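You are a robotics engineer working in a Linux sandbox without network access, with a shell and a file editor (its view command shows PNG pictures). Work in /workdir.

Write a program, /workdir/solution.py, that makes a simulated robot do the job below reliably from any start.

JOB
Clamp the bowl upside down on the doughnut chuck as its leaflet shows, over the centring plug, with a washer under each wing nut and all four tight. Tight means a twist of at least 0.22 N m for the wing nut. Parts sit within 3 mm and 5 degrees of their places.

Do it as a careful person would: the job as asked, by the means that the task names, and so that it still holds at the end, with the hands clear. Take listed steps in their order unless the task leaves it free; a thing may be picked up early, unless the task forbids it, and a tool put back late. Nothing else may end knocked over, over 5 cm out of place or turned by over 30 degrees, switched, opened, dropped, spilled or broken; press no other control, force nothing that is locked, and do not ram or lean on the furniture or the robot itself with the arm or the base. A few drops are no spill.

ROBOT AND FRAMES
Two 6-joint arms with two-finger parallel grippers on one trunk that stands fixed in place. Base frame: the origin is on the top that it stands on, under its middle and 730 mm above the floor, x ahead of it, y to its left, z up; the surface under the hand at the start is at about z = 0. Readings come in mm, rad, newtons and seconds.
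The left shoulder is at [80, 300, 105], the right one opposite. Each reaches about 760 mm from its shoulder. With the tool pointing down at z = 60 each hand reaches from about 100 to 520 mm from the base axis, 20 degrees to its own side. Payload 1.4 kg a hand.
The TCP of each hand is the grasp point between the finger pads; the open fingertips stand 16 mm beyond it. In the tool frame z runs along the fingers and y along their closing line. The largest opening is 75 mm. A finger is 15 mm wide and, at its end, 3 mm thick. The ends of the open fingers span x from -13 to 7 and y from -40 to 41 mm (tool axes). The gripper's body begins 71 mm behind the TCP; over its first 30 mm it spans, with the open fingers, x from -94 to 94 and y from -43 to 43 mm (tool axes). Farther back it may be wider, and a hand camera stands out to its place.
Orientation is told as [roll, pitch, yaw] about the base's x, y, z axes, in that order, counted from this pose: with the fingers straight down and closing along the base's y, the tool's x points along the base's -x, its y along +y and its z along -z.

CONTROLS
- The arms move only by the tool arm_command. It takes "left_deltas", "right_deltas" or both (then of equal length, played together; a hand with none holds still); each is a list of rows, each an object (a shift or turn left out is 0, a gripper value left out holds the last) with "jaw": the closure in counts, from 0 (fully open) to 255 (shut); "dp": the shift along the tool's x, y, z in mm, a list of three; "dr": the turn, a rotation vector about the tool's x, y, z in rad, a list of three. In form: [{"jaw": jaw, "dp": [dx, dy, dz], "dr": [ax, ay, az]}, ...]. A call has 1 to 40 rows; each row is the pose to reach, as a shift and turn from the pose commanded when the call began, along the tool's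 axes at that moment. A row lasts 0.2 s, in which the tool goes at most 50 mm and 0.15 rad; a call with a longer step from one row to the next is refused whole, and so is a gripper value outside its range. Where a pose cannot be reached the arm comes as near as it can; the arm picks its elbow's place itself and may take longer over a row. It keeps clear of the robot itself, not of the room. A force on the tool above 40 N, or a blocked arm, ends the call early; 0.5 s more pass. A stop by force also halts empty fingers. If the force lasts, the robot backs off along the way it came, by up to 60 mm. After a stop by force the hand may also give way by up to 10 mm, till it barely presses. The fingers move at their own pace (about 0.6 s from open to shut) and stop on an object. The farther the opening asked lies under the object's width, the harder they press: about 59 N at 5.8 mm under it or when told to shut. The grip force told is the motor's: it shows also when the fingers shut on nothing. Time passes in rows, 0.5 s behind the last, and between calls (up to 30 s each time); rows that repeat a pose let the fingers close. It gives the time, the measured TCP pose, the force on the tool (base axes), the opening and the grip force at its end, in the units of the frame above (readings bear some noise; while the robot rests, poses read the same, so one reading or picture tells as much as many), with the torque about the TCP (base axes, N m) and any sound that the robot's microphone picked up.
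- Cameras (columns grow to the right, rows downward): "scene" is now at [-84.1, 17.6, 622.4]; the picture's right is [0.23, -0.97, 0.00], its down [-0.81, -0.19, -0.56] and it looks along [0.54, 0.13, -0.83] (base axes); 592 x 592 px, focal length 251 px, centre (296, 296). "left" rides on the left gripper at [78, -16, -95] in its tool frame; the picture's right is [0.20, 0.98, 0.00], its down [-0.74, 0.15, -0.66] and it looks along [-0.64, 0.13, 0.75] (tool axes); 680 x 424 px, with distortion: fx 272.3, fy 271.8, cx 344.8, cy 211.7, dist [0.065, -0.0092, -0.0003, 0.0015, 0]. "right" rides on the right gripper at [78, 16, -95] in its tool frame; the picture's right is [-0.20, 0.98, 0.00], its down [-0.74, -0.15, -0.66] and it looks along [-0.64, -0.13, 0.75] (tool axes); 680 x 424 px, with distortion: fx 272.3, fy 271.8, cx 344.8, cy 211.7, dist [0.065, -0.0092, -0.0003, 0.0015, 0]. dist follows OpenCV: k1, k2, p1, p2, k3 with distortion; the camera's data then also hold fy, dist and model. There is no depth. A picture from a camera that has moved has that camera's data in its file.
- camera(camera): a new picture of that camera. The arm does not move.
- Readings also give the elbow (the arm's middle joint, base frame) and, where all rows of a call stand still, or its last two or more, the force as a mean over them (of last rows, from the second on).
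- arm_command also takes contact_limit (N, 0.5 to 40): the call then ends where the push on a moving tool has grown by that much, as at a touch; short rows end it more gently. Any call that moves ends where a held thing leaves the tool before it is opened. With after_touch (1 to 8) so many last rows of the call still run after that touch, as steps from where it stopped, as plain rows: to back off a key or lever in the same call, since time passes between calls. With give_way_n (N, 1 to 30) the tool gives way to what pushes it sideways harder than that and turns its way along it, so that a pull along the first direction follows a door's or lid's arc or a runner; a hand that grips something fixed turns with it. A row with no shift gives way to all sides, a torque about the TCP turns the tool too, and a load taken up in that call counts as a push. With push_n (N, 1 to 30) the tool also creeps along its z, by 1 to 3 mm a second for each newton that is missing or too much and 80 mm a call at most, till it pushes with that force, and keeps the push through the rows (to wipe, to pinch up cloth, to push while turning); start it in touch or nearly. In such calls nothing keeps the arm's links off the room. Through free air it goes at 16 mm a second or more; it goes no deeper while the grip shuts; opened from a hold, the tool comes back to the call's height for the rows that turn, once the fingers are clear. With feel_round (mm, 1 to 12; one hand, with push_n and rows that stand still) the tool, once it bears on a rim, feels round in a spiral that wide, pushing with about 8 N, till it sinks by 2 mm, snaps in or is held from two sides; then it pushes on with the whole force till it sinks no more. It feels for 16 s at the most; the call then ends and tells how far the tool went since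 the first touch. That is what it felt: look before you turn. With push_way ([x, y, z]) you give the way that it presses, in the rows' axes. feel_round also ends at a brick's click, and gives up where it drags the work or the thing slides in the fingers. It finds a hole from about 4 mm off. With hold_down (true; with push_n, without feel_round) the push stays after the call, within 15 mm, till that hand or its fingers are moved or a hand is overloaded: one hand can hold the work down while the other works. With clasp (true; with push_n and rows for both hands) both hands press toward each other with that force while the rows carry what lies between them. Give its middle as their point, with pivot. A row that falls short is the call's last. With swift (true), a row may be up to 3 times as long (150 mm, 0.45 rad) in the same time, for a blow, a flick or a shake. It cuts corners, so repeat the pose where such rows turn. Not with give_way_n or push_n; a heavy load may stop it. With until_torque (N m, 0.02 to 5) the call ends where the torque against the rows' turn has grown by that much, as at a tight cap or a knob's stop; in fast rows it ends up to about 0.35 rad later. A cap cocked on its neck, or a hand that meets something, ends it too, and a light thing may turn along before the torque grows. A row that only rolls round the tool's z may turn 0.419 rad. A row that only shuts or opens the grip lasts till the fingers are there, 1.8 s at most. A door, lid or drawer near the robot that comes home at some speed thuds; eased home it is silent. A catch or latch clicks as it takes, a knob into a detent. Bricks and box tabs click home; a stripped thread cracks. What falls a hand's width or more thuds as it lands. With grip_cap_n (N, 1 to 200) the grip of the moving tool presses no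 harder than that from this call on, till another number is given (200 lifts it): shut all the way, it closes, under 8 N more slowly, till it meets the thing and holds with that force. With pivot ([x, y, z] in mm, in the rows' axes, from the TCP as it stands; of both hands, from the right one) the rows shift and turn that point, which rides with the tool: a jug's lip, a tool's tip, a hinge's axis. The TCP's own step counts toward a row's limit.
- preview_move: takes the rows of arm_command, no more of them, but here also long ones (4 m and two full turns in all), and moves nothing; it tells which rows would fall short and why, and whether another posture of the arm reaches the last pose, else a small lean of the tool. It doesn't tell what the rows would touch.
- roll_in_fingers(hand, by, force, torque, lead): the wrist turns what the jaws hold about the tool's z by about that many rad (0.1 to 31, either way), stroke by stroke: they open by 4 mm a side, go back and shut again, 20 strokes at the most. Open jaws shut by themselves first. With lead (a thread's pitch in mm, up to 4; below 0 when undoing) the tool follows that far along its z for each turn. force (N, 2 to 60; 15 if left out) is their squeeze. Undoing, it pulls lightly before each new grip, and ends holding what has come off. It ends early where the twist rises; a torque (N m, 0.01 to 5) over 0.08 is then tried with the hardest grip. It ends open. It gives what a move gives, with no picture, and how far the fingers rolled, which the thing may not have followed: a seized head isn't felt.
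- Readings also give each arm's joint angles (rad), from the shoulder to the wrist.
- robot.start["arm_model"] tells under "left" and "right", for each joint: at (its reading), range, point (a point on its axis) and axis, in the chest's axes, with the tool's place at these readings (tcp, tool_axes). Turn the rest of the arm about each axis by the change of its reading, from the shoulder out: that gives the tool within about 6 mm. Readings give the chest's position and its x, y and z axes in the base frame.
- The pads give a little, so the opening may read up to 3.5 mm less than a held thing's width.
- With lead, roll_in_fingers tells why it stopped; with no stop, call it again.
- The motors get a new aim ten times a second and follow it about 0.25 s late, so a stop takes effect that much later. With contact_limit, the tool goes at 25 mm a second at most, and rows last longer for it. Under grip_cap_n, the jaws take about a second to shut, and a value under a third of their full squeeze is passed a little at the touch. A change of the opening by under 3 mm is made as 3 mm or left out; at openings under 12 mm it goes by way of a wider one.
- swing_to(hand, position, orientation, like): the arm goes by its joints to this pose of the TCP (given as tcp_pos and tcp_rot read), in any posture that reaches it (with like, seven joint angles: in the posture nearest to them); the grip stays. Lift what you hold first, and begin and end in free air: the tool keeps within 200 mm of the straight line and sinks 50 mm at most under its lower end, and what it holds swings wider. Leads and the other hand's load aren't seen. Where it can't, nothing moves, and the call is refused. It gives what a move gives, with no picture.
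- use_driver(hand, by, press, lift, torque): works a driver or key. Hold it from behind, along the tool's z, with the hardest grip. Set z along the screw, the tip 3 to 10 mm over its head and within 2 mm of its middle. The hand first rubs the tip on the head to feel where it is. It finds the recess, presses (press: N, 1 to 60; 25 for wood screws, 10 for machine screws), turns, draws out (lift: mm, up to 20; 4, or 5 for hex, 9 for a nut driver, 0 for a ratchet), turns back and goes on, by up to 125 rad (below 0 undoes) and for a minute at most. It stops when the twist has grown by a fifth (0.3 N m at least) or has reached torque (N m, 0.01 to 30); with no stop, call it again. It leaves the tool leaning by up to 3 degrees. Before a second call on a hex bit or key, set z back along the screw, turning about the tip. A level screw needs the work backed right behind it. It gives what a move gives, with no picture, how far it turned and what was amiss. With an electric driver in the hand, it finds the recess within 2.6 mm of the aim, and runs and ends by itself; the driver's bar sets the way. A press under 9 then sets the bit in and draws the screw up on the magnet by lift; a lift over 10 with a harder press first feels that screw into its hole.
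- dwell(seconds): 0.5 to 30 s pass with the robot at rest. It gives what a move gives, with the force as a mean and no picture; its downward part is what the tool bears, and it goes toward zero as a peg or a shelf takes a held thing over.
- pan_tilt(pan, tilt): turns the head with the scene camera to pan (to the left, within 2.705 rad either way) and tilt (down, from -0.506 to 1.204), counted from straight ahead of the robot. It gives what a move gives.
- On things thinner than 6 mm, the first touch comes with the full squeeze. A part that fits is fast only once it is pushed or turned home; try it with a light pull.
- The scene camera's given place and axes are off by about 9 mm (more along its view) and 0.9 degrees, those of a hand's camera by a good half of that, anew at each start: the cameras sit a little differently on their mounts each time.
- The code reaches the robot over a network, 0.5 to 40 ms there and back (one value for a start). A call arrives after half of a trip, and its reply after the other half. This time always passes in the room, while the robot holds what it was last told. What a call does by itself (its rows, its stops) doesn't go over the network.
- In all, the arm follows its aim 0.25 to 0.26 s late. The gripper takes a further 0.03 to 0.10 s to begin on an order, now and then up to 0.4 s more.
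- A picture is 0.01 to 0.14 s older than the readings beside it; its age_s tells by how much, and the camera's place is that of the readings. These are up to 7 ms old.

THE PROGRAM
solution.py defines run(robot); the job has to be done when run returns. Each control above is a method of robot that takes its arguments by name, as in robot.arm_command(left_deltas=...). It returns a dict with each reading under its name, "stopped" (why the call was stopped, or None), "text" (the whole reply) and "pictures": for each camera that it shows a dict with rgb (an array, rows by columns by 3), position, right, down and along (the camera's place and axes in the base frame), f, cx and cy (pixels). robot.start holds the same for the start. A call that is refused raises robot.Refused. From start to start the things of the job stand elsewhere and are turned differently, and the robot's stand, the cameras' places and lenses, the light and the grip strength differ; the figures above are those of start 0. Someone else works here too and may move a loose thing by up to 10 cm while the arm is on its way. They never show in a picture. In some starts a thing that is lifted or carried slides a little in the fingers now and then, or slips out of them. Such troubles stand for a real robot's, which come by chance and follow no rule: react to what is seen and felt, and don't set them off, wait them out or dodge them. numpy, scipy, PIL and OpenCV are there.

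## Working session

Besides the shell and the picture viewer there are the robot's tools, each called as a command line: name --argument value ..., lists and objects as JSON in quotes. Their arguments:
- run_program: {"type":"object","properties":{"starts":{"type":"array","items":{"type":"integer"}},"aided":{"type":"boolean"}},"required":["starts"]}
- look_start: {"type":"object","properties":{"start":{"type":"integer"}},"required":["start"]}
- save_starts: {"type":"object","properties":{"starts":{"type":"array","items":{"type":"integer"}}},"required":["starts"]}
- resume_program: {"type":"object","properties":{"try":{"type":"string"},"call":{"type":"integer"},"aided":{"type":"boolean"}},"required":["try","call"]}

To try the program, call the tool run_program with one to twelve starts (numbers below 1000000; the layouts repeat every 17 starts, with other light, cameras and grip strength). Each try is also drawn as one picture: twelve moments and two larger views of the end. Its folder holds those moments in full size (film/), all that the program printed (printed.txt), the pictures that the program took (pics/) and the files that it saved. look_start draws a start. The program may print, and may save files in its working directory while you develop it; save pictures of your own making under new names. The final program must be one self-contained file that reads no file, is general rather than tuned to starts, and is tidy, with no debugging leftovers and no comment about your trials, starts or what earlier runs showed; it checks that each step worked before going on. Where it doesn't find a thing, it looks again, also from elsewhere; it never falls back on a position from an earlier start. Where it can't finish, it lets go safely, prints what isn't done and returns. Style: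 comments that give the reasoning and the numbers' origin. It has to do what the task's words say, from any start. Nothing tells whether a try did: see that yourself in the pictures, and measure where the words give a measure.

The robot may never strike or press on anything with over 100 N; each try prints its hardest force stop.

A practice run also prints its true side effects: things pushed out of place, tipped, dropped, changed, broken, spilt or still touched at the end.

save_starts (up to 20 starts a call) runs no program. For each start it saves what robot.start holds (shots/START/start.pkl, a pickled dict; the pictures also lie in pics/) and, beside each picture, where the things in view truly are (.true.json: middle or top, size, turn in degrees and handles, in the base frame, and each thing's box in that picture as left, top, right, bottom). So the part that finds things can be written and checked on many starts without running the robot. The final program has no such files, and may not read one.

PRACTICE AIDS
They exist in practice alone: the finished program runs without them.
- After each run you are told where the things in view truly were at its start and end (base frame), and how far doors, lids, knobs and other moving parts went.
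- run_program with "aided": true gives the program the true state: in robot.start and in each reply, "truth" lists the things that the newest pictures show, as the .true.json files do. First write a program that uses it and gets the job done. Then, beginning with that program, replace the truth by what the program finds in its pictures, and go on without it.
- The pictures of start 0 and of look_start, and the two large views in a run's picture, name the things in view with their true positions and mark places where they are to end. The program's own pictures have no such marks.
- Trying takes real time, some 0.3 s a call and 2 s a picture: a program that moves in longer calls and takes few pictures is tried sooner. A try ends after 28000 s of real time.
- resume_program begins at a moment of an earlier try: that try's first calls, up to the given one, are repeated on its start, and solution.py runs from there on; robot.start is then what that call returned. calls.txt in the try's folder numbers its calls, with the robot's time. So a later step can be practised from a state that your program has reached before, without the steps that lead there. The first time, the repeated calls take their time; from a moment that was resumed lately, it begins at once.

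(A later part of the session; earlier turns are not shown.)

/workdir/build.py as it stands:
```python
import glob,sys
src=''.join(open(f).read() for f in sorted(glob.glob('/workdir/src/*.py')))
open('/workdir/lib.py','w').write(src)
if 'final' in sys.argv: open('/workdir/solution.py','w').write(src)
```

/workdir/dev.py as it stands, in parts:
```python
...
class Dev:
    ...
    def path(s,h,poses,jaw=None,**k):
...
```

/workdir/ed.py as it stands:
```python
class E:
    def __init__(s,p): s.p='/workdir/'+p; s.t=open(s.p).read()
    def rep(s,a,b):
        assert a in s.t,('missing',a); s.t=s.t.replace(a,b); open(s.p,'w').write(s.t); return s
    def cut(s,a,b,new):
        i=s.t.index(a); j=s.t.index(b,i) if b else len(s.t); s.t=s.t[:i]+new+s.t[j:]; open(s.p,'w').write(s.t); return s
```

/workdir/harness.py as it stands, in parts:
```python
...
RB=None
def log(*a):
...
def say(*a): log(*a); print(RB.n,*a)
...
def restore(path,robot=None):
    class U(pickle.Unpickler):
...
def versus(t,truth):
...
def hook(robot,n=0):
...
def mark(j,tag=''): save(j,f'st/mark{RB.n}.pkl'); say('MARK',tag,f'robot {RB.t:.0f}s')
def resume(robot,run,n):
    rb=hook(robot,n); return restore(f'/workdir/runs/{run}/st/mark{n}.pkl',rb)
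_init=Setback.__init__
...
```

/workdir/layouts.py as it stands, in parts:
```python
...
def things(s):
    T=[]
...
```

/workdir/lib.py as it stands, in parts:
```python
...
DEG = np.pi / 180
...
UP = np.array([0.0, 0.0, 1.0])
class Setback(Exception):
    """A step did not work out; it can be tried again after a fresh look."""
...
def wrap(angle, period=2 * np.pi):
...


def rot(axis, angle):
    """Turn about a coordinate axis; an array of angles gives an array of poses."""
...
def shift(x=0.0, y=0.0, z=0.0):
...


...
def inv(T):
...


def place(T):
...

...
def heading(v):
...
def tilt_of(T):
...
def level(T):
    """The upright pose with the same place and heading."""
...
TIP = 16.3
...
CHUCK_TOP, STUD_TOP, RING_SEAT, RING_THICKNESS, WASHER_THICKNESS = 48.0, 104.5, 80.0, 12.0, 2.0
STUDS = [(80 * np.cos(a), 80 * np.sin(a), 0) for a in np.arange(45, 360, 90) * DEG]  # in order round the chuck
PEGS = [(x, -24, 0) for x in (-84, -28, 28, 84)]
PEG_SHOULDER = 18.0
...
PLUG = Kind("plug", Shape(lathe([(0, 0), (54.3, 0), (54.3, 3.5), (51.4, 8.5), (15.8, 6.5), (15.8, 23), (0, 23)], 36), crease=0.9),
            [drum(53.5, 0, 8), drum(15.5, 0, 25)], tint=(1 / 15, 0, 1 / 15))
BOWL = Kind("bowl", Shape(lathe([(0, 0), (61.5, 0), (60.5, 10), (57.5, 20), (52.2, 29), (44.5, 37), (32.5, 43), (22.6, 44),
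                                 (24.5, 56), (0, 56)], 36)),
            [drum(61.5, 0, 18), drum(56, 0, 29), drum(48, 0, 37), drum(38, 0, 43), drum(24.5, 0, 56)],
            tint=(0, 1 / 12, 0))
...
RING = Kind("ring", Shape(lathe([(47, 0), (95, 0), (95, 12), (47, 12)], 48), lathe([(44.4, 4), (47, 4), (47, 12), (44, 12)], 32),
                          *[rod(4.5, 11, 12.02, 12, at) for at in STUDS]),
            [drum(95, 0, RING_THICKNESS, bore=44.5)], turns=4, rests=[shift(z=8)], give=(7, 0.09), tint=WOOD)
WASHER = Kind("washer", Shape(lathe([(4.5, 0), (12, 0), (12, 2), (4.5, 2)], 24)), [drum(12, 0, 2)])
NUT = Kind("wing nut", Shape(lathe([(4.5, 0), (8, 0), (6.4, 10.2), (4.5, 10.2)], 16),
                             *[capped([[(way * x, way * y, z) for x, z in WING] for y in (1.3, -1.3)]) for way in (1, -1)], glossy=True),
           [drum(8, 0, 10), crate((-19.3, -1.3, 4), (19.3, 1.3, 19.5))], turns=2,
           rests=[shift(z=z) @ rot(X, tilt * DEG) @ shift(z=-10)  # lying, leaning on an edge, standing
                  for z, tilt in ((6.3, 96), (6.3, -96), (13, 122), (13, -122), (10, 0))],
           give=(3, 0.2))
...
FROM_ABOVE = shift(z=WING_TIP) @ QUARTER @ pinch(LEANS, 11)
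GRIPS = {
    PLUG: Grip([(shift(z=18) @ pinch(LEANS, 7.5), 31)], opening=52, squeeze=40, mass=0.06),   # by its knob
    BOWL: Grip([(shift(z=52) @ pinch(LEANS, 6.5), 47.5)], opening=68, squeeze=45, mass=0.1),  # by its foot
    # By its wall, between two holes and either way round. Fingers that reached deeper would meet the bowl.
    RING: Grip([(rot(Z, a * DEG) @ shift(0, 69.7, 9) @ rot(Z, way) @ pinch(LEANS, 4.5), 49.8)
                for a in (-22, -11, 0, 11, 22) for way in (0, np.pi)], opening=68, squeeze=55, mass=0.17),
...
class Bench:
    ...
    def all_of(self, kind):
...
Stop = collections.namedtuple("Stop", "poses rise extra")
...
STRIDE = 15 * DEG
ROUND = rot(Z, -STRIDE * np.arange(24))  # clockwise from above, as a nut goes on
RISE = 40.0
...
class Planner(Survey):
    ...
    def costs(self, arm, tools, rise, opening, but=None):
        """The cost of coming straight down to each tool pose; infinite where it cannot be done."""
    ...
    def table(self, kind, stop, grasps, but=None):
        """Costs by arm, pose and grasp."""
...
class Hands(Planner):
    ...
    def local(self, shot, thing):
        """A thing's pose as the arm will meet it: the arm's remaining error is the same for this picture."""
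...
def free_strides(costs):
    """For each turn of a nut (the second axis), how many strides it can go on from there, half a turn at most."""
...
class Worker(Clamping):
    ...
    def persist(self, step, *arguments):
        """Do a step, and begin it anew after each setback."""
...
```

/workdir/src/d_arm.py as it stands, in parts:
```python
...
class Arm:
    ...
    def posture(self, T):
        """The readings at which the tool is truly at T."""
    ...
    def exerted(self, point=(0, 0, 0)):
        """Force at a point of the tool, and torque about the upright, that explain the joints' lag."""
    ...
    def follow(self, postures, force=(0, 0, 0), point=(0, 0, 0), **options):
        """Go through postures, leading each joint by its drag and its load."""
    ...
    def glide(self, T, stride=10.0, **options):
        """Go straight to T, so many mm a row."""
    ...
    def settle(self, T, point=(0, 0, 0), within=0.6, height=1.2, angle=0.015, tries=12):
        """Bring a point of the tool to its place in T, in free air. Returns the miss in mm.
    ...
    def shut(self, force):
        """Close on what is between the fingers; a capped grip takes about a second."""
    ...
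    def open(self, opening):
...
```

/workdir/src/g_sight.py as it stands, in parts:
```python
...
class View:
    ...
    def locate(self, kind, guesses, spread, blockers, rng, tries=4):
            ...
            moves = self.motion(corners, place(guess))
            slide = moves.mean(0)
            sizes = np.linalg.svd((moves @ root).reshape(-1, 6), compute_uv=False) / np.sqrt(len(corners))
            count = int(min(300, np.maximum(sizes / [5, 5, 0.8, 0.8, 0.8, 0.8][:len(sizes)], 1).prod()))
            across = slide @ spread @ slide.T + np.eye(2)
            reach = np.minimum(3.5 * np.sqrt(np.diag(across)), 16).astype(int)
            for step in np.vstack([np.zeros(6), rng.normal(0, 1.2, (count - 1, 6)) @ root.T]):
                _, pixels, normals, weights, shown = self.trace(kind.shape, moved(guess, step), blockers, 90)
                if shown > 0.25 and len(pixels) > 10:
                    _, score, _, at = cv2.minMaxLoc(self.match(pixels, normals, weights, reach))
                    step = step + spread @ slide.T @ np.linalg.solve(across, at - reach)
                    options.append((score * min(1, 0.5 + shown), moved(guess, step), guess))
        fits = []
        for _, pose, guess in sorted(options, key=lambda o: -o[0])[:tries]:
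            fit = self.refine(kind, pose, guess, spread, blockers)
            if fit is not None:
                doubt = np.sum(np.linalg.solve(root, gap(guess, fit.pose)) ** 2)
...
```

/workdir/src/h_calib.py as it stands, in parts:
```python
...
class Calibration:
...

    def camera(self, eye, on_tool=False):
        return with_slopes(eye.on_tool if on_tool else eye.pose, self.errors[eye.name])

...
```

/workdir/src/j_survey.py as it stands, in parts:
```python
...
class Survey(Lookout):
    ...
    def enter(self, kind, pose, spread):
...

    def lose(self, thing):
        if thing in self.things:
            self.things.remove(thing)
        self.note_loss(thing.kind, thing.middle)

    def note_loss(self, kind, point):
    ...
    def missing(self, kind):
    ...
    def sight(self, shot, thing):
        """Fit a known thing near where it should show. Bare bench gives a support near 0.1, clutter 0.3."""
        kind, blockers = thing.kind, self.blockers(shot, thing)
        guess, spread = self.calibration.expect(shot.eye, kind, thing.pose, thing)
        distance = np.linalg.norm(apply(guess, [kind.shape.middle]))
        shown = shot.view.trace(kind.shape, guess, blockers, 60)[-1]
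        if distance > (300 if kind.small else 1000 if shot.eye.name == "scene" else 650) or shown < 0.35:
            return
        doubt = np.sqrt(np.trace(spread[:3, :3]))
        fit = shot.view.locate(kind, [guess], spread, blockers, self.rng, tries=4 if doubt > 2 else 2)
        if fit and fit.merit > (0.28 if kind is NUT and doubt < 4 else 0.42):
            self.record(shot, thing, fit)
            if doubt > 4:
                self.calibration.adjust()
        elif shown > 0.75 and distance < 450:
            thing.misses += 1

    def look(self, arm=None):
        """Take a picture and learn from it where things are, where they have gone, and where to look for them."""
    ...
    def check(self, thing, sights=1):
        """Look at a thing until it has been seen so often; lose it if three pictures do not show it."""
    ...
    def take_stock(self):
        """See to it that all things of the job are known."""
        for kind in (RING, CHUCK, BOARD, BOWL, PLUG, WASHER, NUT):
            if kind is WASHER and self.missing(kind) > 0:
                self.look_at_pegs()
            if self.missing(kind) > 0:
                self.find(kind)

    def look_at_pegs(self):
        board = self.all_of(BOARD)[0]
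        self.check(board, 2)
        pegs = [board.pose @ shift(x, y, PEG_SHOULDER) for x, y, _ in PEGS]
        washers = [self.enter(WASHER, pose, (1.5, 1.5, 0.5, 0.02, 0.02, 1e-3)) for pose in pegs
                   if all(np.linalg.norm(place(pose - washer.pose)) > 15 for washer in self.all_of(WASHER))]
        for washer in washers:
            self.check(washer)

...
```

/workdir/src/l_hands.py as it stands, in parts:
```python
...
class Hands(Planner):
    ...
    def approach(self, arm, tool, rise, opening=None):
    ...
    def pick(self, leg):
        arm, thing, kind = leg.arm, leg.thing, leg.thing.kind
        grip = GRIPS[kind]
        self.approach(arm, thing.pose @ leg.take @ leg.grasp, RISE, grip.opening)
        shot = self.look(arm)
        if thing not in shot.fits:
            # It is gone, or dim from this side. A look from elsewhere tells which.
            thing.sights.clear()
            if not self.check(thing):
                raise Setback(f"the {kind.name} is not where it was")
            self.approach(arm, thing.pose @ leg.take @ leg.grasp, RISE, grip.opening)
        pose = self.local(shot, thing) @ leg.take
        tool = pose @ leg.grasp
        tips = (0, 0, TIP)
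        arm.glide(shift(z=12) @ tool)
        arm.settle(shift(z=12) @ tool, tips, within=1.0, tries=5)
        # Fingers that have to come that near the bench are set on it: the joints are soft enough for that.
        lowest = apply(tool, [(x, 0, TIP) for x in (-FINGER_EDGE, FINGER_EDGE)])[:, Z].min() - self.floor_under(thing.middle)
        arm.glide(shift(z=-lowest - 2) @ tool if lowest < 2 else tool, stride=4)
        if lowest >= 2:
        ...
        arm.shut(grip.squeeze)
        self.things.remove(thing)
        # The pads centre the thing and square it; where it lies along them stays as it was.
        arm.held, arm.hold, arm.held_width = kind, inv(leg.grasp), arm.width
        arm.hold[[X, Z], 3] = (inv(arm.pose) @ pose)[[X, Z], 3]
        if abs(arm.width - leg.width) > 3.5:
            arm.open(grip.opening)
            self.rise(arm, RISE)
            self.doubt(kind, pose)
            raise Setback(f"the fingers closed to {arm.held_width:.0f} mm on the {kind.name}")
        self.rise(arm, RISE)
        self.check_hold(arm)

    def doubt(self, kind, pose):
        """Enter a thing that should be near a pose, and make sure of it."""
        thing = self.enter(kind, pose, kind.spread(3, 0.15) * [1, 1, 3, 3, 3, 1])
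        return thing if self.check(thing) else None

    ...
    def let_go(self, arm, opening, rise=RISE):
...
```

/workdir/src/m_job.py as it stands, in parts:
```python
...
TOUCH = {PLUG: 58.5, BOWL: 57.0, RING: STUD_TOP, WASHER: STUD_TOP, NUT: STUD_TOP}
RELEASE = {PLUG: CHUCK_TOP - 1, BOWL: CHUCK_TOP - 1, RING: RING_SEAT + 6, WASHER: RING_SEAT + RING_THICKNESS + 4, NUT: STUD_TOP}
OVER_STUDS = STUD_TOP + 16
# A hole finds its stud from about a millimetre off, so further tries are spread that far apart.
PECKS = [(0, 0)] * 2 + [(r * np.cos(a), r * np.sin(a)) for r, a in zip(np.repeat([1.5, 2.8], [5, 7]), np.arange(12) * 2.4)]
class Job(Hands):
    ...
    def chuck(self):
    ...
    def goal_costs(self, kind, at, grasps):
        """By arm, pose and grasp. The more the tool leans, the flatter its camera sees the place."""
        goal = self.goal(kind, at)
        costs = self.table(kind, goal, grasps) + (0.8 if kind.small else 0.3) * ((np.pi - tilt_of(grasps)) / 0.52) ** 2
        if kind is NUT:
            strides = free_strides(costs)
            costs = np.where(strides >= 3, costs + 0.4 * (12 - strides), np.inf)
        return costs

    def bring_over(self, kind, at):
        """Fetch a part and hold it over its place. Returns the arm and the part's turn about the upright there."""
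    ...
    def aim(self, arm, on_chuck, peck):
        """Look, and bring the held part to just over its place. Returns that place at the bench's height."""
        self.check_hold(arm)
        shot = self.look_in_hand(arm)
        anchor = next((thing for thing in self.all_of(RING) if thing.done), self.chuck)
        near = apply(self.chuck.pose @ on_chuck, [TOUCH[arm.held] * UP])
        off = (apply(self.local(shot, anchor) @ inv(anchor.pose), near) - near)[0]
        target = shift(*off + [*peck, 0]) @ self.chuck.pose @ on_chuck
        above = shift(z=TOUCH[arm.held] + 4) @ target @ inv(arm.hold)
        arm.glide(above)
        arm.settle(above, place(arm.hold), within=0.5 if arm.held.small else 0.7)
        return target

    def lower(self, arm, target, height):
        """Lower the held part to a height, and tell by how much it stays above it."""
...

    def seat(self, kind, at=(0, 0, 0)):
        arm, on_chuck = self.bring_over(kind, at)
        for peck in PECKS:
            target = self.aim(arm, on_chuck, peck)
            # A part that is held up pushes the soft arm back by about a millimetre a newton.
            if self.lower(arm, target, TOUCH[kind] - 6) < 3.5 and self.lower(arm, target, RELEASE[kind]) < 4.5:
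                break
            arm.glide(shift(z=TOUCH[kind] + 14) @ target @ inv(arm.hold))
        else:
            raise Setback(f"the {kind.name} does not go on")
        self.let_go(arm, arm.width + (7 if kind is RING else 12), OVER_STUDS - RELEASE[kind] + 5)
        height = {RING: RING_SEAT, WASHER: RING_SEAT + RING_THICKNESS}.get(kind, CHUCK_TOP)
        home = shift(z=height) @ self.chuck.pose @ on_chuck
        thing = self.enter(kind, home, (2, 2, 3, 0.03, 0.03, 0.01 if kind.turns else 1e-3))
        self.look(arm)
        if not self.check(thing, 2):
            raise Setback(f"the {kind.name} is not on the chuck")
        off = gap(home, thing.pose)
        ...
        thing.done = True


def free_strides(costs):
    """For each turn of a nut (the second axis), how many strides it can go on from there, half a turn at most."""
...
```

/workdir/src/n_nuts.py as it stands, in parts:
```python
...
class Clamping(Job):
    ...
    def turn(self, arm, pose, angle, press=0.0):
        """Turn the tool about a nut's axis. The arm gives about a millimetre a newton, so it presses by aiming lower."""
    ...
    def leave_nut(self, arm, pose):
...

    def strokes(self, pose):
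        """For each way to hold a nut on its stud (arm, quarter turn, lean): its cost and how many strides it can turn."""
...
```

```bash
cd /workdir; python3 - <<'EOF'
from ed import E
E('src/j_survey.py').rep("or shown < 0.35:\n            return","or shown < (0.35 if kind.small else 0.2):\n            return").rep('''            if kind is WASHER and self.missing(kind) > 0:
''','''            if kind is WASHER and self.missing(kind) == 4 and kind not in self.lost_at:
''').rep('''        pegs = [board.pose @ shift(x, y, PEG_SHOULDER) for x, y, _ in PEGS]
        washers = [self.enter(WASHER, pose, (1.5, 1.5, 0.5, 0.02, 0.02, 1e-3)) for pose in pegs
                   if all(np.linalg.norm(place(pose - washer.pose)) > 15 for washer in self.all_of(WASHER))]
        for washer in washers:
''','''        for washer in [self.enter(WASHER, board.pose @ shift(x, y, PEG_SHOULDER), (1.5, 1.5, 0.5, 0.02, 0.02, 1e-3))
                       for x, y, _ in PEGS]:
''').rep('''    def lose(self, thing):
        if thing in self.things:
            self.things.remove(thing)
        self.note_loss(thing.kind, thing.middle)
''','''    def renew(self, thing):
        """Enter a thing anew, as one that may have been nudged since it was seen."""
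        self.things.remove(thing)
        return self.enter(thing.kind, thing.pose, (2.5, 2.5, 0.6, 0.03, 0.03, 0.1 if thing.kind.turns else 1e-3))

    def lose(self, thing):
        if thing in self.things:
            self.things.remove(thing)
            self.note_loss(thing.kind, thing.middle)
''')
E('src/g_sight.py').rep("if shown > 0.25 and len(pixels) > 10:","if shown > 0.18 and len(pixels) > 10:")
E('src/h_calib.py').rep('''    def camera(self, eye, on_tool=False):''','''    def doubt(self, thing):
        """How many mm a thing's place may be off."""
        return np.sqrt(np.diag(self.spread)[self.spans[thing]][:2].sum())

    def camera(self, eye, on_tool=False):''')
E('src/l_hands.py').cut("        arm, thing, kind = leg.arm","        pose = self.local","""        arm, thing, kind = leg.arm, self.renew(leg.thing), leg.thing.kind
        grip = GRIPS[kind]
        for last in (False, True):
            self.approach(arm, thing.pose @ leg.take @ leg.grasp, RISE, grip.opening)
            shot = self.look(arm)
            if last or (thing in shot.fits and self.calibration.doubt(thing) < 1.5):
                break
            # It is gone, or dim from this side, or seen too flat. A look from above tells.
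            if not self.check(thing, len(thing.sights) + 1):
                raise Setback(f"the {kind.name} is not where it was")
""").rep("self.doubt(kind, pose)","self.make_sure(kind, pose)").rep("def doubt(self","def make_sure(self")
E('src/m_job.py').cut("    def seat(self","def free_strides","""    def sits(self, kind, at):
        \"\"\"Is a part of this kind in that place, well within the job's 3 mm and 5 degrees? Then it is done.\"\"\"
        for thing in self.all_of(kind):
            off = place(inv(self.chuck.pose) @ thing.pose) - at - HOME[kind] * UP
            if np.linalg.norm(off[:2]) < 2.5 and abs(off[Z]) < (5 if kind is WASHER else 2.5) and tilt_of(thing.pose) < 5 * DEG:
                thing.done = True
                return True
        return False

    def seat(self, kind, at=(0, 0, 0)):
        self.take_stock()
        if self.sits(kind, at):
            return
        arm, on_chuck = self.bring_over(kind, at)
        for peck in PECKS:
            target = self.aim(arm, on_chuck, peck)
            # A part that is held up pushes the soft arm back by about a millimetre a newton.
            if self.lower(arm, target, TOUCH[kind] - 6) < 3.5 and self.lower(arm, target, RELEASE[kind]) < 4.5:
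                break
            arm.glide(shift(z=TOUCH[kind] + 14) @ target @ inv(arm.hold))
        else:
            raise Setback(f"the {kind.name} does not go on")
        self.let_go(arm, arm.width + (7 if kind is RING else 12), OVER_STUDS - RELEASE[kind] + 5)
        thing = self.enter(kind, shift(z=HOME[kind]) @ self.chuck.pose @ on_chuck, (2, 2, 3, 0.03, 0.03, 0.01 if kind.turns else 1e-3))
        self.look(arm)
        self.check(thing, 2)
        if not self.sits(kind, at):
            raise Setback(f"the {kind.name} is not in its place")


""").rep("OVER_STUDS = ","HOME = {PLUG: CHUCK_TOP, BOWL: CHUCK_TOP, RING: RING_SEAT, WASHER: RING_SEAT + RING_THICKNESS}\nOVER_STUDS = ").rep('''        arm.glide(above)
''','''        if np.isinf(self.costs(arm, above[None], 0, arm.width))[0]:
            raise Setback(f"the {arm.held.name} has slid too far in the fingers")
        arm.glide(above)
''').rep("(0.8 if kind.small else 0.3) * ((np.pi - tilt_of(grasps)) / 0.52) ** 2","(0.8 if kind.small else 0.2) * ((np.pi - tilt_of(grasps)) / 0.52) ** 3")
E('harness.py').rep("    rb=hook(robot,n); return restore(f'/workdir/runs/{run}/st/mark{n}.pkl',rb)","    rb=hook(robot,n); j=restore(f'/workdir/runs/{run}/st/mark{n}.pkl',rb); l,r=j.arms.values(); l.other,r.other=r,l; return j")
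EOF
python3 build.py; cat > solution.py <<'EOF'
import sys; sys.path.insert(0,'/workdir')
from harness import *
def run(robot):
    j=resume(robot,'027_start18',262)
    try:
        for at in STUDS[:2]:
            nut=j.persist(j.start_nut,at); mark(j,'nut'); j.look(); say(place(inv(j.chuck.pose)@nut.pose),[t for t in harness.RB.truth if t['name']=='wing nut'])
    except Exception: say(traceback.format_exc()[-400:])
import harness
EOF
```

```text
(no output)
```

resume_program --try "027_start18" --call 262 --aided true

```text
start 18: the program ran to its end; ended at 696 s after 92 calls; force stops 0; side effects: none; picture: runs/029_start18/film.png
truly, at the start (base frame, mm): centring plug middle [123.0, -471.0, 13.0], turned 173.0 degrees; turned bowl middle [340.0, -511.0, 28.0], turned -156.0 degrees; plywood clamp ring middle [500.0, 144.0, 21.0], turned -91.0 degrees; steel washer middle [272.0, 286.0, 19.0], turned -115.0 degrees; steel washer middle [248.0, 236.0, 19.0], turned -115.0 degrees; steel washer middle [224.0, 185.0, 19.0], turned -115.0 degrees; steel washer middle [200.0, 134.0, 19.0], turned -115.0 degrees; wing nut middle [121.0, 121.0, 6.0], turned -104.0 degrees; wing nut middle [262.0, -11.0, 6.0], turned -82.0 degrees; wing nut middle [498.0, -33.0, 6.0], turned -71.0 degrees; wing nut middle [382.0, -132.0, 6.0], turned 132.0 degrees; ring rest middle [493.0, 198.0, 8.0], turned -96.0 degrees; long peg board middle [257.0, 200.0, 11.0], turned -115.0 degrees; chuck leaflet middle [584.0, -410.0, 133.0], turned -90.0 degrees
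truly, at the end (base frame, mm): turned bowl middle [305.0, -286.0, 76.0], turned -111.0 degrees; plywood clamp ring middle [304.0, -285.0, 86.0], turned -90.0 degrees; steel washer middle [361.0, -228.0, 93.0], turned 165.0 degrees; steel washer middle [248.0, -341.0, 93.0], turned 150.0 degrees; steel washer middle [249.0, -229.0, 93.0], turned 60.0 degrees; wing nut middle [248.0, -228.0, 111.0], turned 166.0 degrees; wing nut middle [248.0, -342.0, 111.0], turned 136.0 degrees; wing nut middle [498.0, -33.0, 6.0], turned -71.0 degrees; wing nut middle [382.0, -132.0, 6.0], turned 132.0 degrees; chuck leaflet middle [584.0, -410.0, 133.0], turned -90.0 degrees; long peg board middle [258.0, 199.0, 11.0], turned -115.0 degrees
312 MARK nut robot 624s
313 [ 56.11  56.6  101.73] [{'name': 'wing nut', 'centre': [248.0, -228.0, 111.0], 'size': [39.0, 15.0, 20.0], 'yaw': 166.0, 'tilt': 0, 'foot_top_z': [101.0, 121.0]}, {'name': 'wing nut', 'centre': [262.0, -11.0, 6.0], 'size': [39.0, 15.0, 20.0], 'yaw': -82.0, 'tilt': 96, 'foot_top_z': [-2.0, 15.0]}, {'name': 'wing nut', 'centre': [498.0, -33.0, 6.0], 'size': [39.0, 15.0, 20.0], 'yaw': -71.0, 'tilt': 96, 'foot_top_z': [-2.0, 15.0]}, {'name': 'wing nut', 'centre': [382.0, -132.0, 6.0], 'size': [39.0, 15.0, 20.0], 'yaw': 132.0, 'tilt': 96, 'foot_top_z': [-2.0, 15.0]}]
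353 MARK nut robot 696s
354 [-56.75  56.49 102.23] [{'name': 'wing nut', 'centre': [248.0, -228.0, 111.0], 'size': [39.0, 15.0, 20.0], 'yaw': 166.0, 'tilt': 0, 'foot_top_z': [101.0, 121.0]}, {'name': 'wing nut', 'centre': [248.0, -342.0, 111.0], 'size': [39.0, 15.0, 20.0], 'yaw': 136.0, 'tilt': 0, 'foot_top_z': [101.0, 121.0]}, {'name': 'wing nut', 'centre': [498.0, -33.0, 6.0], 'size': [39.0, 15.0, 20.0], 'yaw': -71.0, 'tilt': 96, 'foot_top_z': [-2.0, 15.0]}, {'name': 'wing nut', 'centre': [382.0, -132.0, 6.0], 'size': [39.0, 15.0, 20.0], 'yaw': 132.0, 'tilt': 96, 'foot_top_z': [-2.0, 15.0]}]
```

```bash
cd /workdir; cat runs/029_start18/log.txt | grep -v "^[0-9]* \(close look\|search\|find\|\[\)" | sed 's/  */ /g' | cut -c1-150
```

```text
262 plan left wing nut [108.88 124.18 14.95] lean 42 w 37.8 -> ('[133.37 -78.05 26.18] lean 35', 'tilt 16')
265 look left peg b 0.74 chuck 0.53 ring 0.62 bowl 0.64 wing 0.65 | miss
267 look left peg b 0.67 wing 0.83 | miss
269 look left peg b 0.75 chuck 0.49 ring 0.66 bowl 0.68 wing 0.60 | miss
272 settle 0.28 in 2
274 shut 37.7 25.5 [109.79 122.27 15.6 ] lean 45
278 look left | miss
278 in hand [-0.55 -0.43 0.05] [0.26 0.06 0.09] vs truth [ 0.39 -0.83 1.84]
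283 look left wing 0.71 | miss
285 look left wing 0.64 | miss
285 plan right wing nut [133.65 -79.12 20.31] lean 2 w 37.8 -> None
288 look right peg b 0.56 wing 0.43 wing 0.49 | miss
291 settle 0.57 in 2
293 settle 0.40 in 1
294 shut 37.7 24.0 [132.74 -79.48 19.79] lean 2
297 look right ring 0.85 bowl 0.60 washe 0.58 washe 0.61 washe 0.60 | miss
297 in hand [0.15 0.26 0.06] [-0.22 -0.02 0.11] vs truth [ 0.18 0.18 -0.21]
306 settle 0.40 in 8
307 lower to 98.5 stays 3.8 [ 0.72 -0.58 -3.46 -0.07]
312 MARK nut robot 624s
313 look scene peg b 0.78 chuck 0.52 ring 0.61 leafl 0.57 | miss
313 plan left wing nut [252.32 -12.19 15.34] lean 38 w 37.8 -> ('[131.83 -78.94 25.78] lean 35', 'tilt 24')
316 look left peg b 0.73 leafl 0.50 wing 0.34 wing 0.61 | miss
318 settle 0.11 in 1
320 shut 37.7 24.0 [252.84 -12.45 16.38] lean 37
323 look left | miss
323 in hand [-0.1 -0.36 -0.1 ] [-0.02 0.37 0.5 ] vs truth [ 0.01 -0.09 0.52]
328 look left wing 0.72 | miss
330 look left peg b 0.51 chuck 0.62 ring 0.77 bowl 0.47 washe 0.57 wing 0.69 wing 0.59 | miss
330 plan right wing nut [130.99 -78.39 20.5 ] lean 2 w 37.8 -> None
333 look right peg b 0.59 wing 0.50 | miss
336 settle 0.93 in 2
338 settle 0.76 in 1
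339 shut 37.7 23.3 [130.63 -78.3 21.13] lean 3
342 look right peg b 0.64 chuck 0.52 ring 0.58 bowl 0.51 washe 0.54 washe 0.74 wing 0.30 | miss
342 in hand [0.08 0.28 0.65] [-0.05 1.82 -0.04] vs truth [ 0.77 -0.81 -0.58]
347 settle 0.37 in 4
348 lower to 98.5 stays 3.0 [ 0.24 -0.53 -3.98 -0.03]
353 MARK nut robot 696s
354 look scene peg b 0.78 chuck 0.49 ring 0.85 bowl 0.59 leafl 0.51 | miss
```

```bash
cd /workdir; python3 - <<'EOF'
from ed import E
E('src/n_nuts.py').cut("    def strokes(self, pose):",None,'''    def reach_nut(self, pose, arm, across):
        """Bring open fingers round a nut on its stud, so that they can turn it as far as may be.

        They take it by the tips of its wings or, a quarter turn from there, by its boss. arm is the one
        whose fingers are round it already, if any. Returns the arm, the nut's pose, the width and the angle.
        """
        rise = OVER_STUDS + 12 - pose[Z, 3]
        costs = self.table(NUT, Stop(pose @ ROUND, rise, 0), FROM_ABOVE)
        strides = free_strides(costs)[:, ::6]
        merits = np.where(strides > 0, np.minimum(strides, 12) - costs[:, ::6] - across * np.array([[0], [1], [0], [1]]), -np.inf)
        if arm:
            # Swinging back is quicker than coming anew from above.
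            now = inv(pose) @ arm.pose
            here, lean = np.unravel_index(np.argmin(np.linalg.norm((ROUND[::6, None] @ FROM_ABOVE - now)[..., :3, :3], axis=(2, 3))), merits.shape[1:])
            free = np.cumprod(np.isfinite(costs[self.number(arm), (6 * here - np.arange(19)) % 24, lean]))[::6]
            back = np.argmax(np.where(free, merits[self.number(arm), (here - np.arange(4)) % 4, lean], -np.inf))
            quarter = (here - back) % 4
            if free[back] and merits[self.number(arm), quarter, lean] > merits.max() - 3:
                arm.hold = inv(ROUND[6 * here] @ FROM_ABOVE[lean])
                self.turn(arm, pose, -back * np.pi / 2)
                return arm, pose, ROUND[6 * quarter] @ FROM_ABOVE[lean], strides[self.number(arm), quarter, lean]
            self.rise(arm, rise)
        if np.isinf(merits.max()):
            raise Setback("no hand can turn the wing nut on")
        number, quarter, lean = np.unravel_index(np.argmax(merits), merits.shape)
        arm, grasp = list(self.arms.values())[number], ROUND[6 * quarter] @ FROM_ABOVE[lean]
        nut = self.enter(NUT, pose, (0.7, 0.7, 1, 0.01, 0.01, 0.1))
        self.approach(arm, pose @ grasp, rise, GRIPS[NUT].opening)
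        shot = self.look(arm)
        self.things.remove(nut)
        pose = level(self.local(shot, nut))
        arm.glide(pose @ grasp, stride=6)
        arm.settle(pose @ grasp, (0, 0, TIP), within=1.5, height=1.5, angle=0.03, tries=3)
        return arm, pose, grasp, strides[number, quarter, lean]
''')
EOF
python3 build.py; cat > solution.py <<'EOF'
import sys; sys.path.insert(0,'/workdir')
from harness import *
import harness
def drive(j,nut,height,torque,chunk,squeeze=25):
    j.things.remove(nut); pose=nut.pose; arm=None; tot=0
    while True:
        arm,pose,grasp,n=j.reach_nut(pose,arm,2); w=arm.shut(squeeze)
        arm.hold=inv(grasp); arm.hold[[X,Z],3]=(inv(arm.pose)@pose)[[X,Z],3]; out=[]; left=n*STRIDE
        while left>1e-3:
            a=min(left,chunk if (not out or out[-1][1]<.15) else min(chunk,4*DEG)); pose=j.turn(arm,pose,a); left-=a; tot+=a; e=arm.exerted(place(arm.hold)); lagang=wrap(heading((arm.pose@arm.hold)[:3,0])-heading(pose[:3,0]))
            out.append((tot/DEG,-e[3],e[2],harness.RB.last[arm.side+'_moment'][2],arm.width))
            if -e[3]>torque or pose[2,3]<height: break
        log(arm.side,n,f'z {pose[2,3]:.2f} w {w}',*[f'{a:.0f}:{t:.2f}' for a,t,*_ in out],'last',np.array(out[-1][2:]))
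        done=out[-1][1]>torque or pose[2,3]<height
        if done:
            pose=pose@rot(Z,lagang); arm.follow(arm.posture(pose@inv(arm.hold))); n=j.leave_nut(arm,pose); j.look(arm)
            v=versus(n,harness.RB.truth); say('left at',pose[2,3],f'{tot/DEG:.0f} {out[-1][1]:.2f}',n.pose[2,3],v and (v[1]['centre'],v[1]['yaw']),heading(pose[:3,0])/DEG,[t['tilt'] for t in harness.RB.truth if 'ring' in t['name']]); return n
        arm.open(52)
def run(robot):
    j=resume(robot,'029_start18',353); 
    try:
        nuts=[t for t in j.all_of(NUT) if t.done]
        for at in STUDS[2:]: nuts.append(j.persist(j.start_nut,at))
        mark(j,'nuts')
        nuts=[drive(j,n,96.5,.2,np.pi) for n in nuts]
        mark(j,'down')
    except Exception: say(traceback.format_exc()[-400:])
EOF
```

```text
(no output)
```

resume_program --try "029_start18" --call 353 --aided true

```text
start 18: the program ran to its end; ended at 1311 s after 232 calls; force stops 0; side effects: none; picture: runs/030_start18/film.png
truly, at the start (base frame, mm): centring plug middle [123.0, -471.0, 13.0], turned 173.0 degrees; turned bowl middle [340.0, -511.0, 28.0], turned -156.0 degrees; plywood clamp ring middle [500.0, 144.0, 21.0], turned -91.0 degrees; steel washer middle [272.0, 286.0, 19.0], turned -115.0 degrees; steel washer middle [248.0, 236.0, 19.0], turned -115.0 degrees; steel washer middle [224.0, 185.0, 19.0], turned -115.0 degrees; steel washer middle [200.0, 134.0, 19.0], turned -115.0 degrees; wing nut middle [121.0, 121.0, 6.0], turned -104.0 degrees; wing nut middle [262.0, -11.0, 6.0], turned -82.0 degrees; wing nut middle [498.0, -33.0, 6.0], turned -71.0 degrees; wing nut middle [382.0, -132.0, 6.0], turned 132.0 degrees; ring rest middle [493.0, 198.0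, 8.0], turned -96.0 degrees; long peg board middle [257.0, 200.0, 11.0], turned -115.0 degrees; chuck leaflet middle [584.0, -410.0, 133.0], turned -90.0 degrees
truly, at the end (base frame, mm): turned bowl middle [305.0, -286.0, 76.0], turned -111.0 degrees; plywood clamp ring middle [304.0, -285.0, 86.0], turned -90.0 degrees; steel washer middle [361.0, -228.0, 93.0], turned 165.0 degrees; steel washer middle [361.0, -341.0, 94.0], turned 180.0 degrees; steel washer middle [248.0, -341.0, 93.0], turned 150.0 degrees; steel washer middle [249.0, -229.0, 93.0], turned 60.0 degrees; wing nut middle [248.0, -228.0, 106.0], turned -158.0 degrees; wing nut middle [248.0, -342.0, 108.0], turned -9.0 degrees; wing nut middle [362.0, -342.0, 107.0], turned 160.0 degrees; wing nut middle [362.0, -228.0, 106.0], turned 172.0 degrees; chuck leaflet middle [584.0, -410.0, 133.0], turned -90.0 degrees; long peg board middle [258.0, 199.0, 11.0], turned -115.0 degrees
447 MARK nuts robot 868s
484 left at 96.20695871308645 1410 0.12 96.24366113358235 ([248.0, -228.0, 106.0], -158.0) -164.14808825378154 [1]
509 left at 97.74246213547845 870 0.21 97.58872508836899 ([248.0, -342.0, 108.0], -9.0) -13.028118898238354 [1]
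545 left at 95.89372290080087 1260 0.17 96.09945716703295 ([362.0, -342.0, 107.0], 160.0) -27.7367281990676 [1]
585 left at 96.05117242174774 1440 0.08 95.4426001966217 ([362.0, -228.0, 106.0], 172.0) 164.97938536801482 [1]
585 MARK down robot 1310s
```

```bash
cd /workdir; cat runs/030_start18/log.txt | grep -v "^[0-9]* \(close look\|search\|find\|\[\|look\|settle\|left at\)" | sed 's/  */ /g' | cut -c1-150 | awk '!($2=="shut" && $1>447)'
```

```text
353 plan right wing nut [488.52 -36.29 14.5 ] lean 41 w 37.8 -> ('[231.06 -21.83 25.78] lean 35', 'tilt 24')
359 shut 37.7 24.5 [489.16 -36.51 16.02] lean 40
362 in hand [ 0.42 0.18 -0.13] [-0.01 1.92 0.24] vs truth [0.91 0.24 0.24]
369 plan right wing nut [231.26 -21.14 20.45] lean 3 w 37.8 -> None
375 shut 37.7 22.3 [231.29 -22.74 20.51] lean 3
378 in hand [-0.3 0.33 0.31] [ 0.37 1.08 -0.45] vs truth [ 0.06 -0.82 1.05]
381 lower to 98.5 stays 3.5 [ 0.41 -0.17 -2.43 -0.02]
386 plan right wing nut [ 385.77 -129.16 17.02] lean 1 w 37.8 -> ('[132.65 -75.41 16.82] lean 3', 'tilt 96')
392 shut 37.7 24.3 [ 385.27 -130.21 15.83] lean 1
395 in hand [-0.11 0.63 0.03] [-0.79 2.11 1.49] vs truth [-0.89 -0.15 0.44]
404 plan left wing nut [137.38 -69.79 14.79] lean 45 w 37.8 -> ('[311.95 3.37 26.18] lean 35', 'tilt 16')
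411 shut 37.7 23.7 [138.59 -69.4 15.27] lean 46
415 in hand [-0.06 -0.54 -0.21] [0.19 0.17 0.29] vs truth [1.39 0.21 1.16]
422 plan right wing nut [309.5 0.18 20.41] lean 2 w 37.8 -> None
433 shut 37.7 23.1 [307.82 -0.63 20.14] lean 3
436 in hand [0.15 0.3 0.13] [0.12 0.71 0.12] vs truth [ 0.95 0.13 -0.67]
442 lower to 98.5 stays 4.3 [ 0.08 -0.13 -4.38 0.05]
447 MARK nuts robot 868s
452 right 10 z 100.58 w 37.7 150:0.15 last [ 0.08 0.01 37.7 ]
456 right 12 z 99.96 w 37.7 330:0.16 last [-0.09 0.08 37.7 ]
460 right 12 z 99.33 w 37.7 510:0.15 last [ 0.18 0.09 37.7 ]
464 right 12 z 98.71 w 37.7 690:0.09 last [ 0.28 0.11 37.7 ]
468 right 12 z 98.08 w 37.7 870:0.16 last [ 0.17 0.07 37.7 ]
472 right 12 z 97.46 w 37.7 1050:0.11 last [ 0.68 0.12 37.7 ]
476 right 12 z 96.83 w 37.7 1230:0.12 last [-0.26 0.11 37.7 ]
480 right 12 z 96.21 w 37.7 1410:0.12 last [ 0.09 -0.02 37.7 ]
489 right 10 z 100.24 w 37.7 150:0.13 last [-0.68 0.1 37.7 ]
493 right 12 z 99.62 w 37.7 330:0.12 last [ 0.34 0.08 37.7 ]
497 right 12 z 98.99 w 37.7 510:0.13 last [ 0.4 0.09 37.7 ]
501 right 12 z 98.37 w 37.7 690:0.13 last [ 0.39 0.14 37.7 ]
505 right 12 z 97.74 w 37.7 870:0.21 last [ 0.14 0.11 37.7 ]
517 right 12 z 99.64 w 37.7 180:0.19 last [-0.49 0.1 37.7 ]
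521 right 12 z 99.02 w 37.7 360:0.11 last [ 0.02 0.1 37.7 ]
525 right 12 z 98.39 w 37.7 540:0.15 last [-0.15 0.07 37.7 ]
529 right 12 z 97.77 w 37.7 720:0.17 last [-0.13 0.08 37.7 ]
533 right 12 z 97.14 w 37.7 900:0.13 last [-0.06 0.04 37.7 ]
537 right 12 z 96.52 w 37.7 1080:0.09 last [ 0.06 0.04 37.7 ]
541 right 12 z 95.89 w 37.7 1260:0.17 last [-0.1 0.04 37.4 ]
553 right 12 z 100.43 w 37.7 180:0.15 last [-0.32 0.08 37.7 ]
557 right 12 z 99.80 w 37.7 360:0.15 last [-0.11 0.11 37.7 ]
561 right 12 z 99.18 w 37.7 540:0.15 last [-0.04 0.12 37.7 ]
565 right 12 z 98.55 w 37.7 720:0.11 last [ 0.06 0.05 37.7 ]
569 right 12 z 97.93 w 37.7 900:0.13 last [ 0.11 0.09 37.7 ]
573 right 12 z 97.30 w 37.7 1080:0.14 last [-0.38 0.11 37.7 ]
577 right 12 z 96.68 w 37.7 1260:0.04 last [ 0.47 0.1 37.7 ]
581 right 12 z 96.05 w 37.7 1440:0.08 last [-0.18 0.1 37.7 ]
585 MARK down robot 1310s
```

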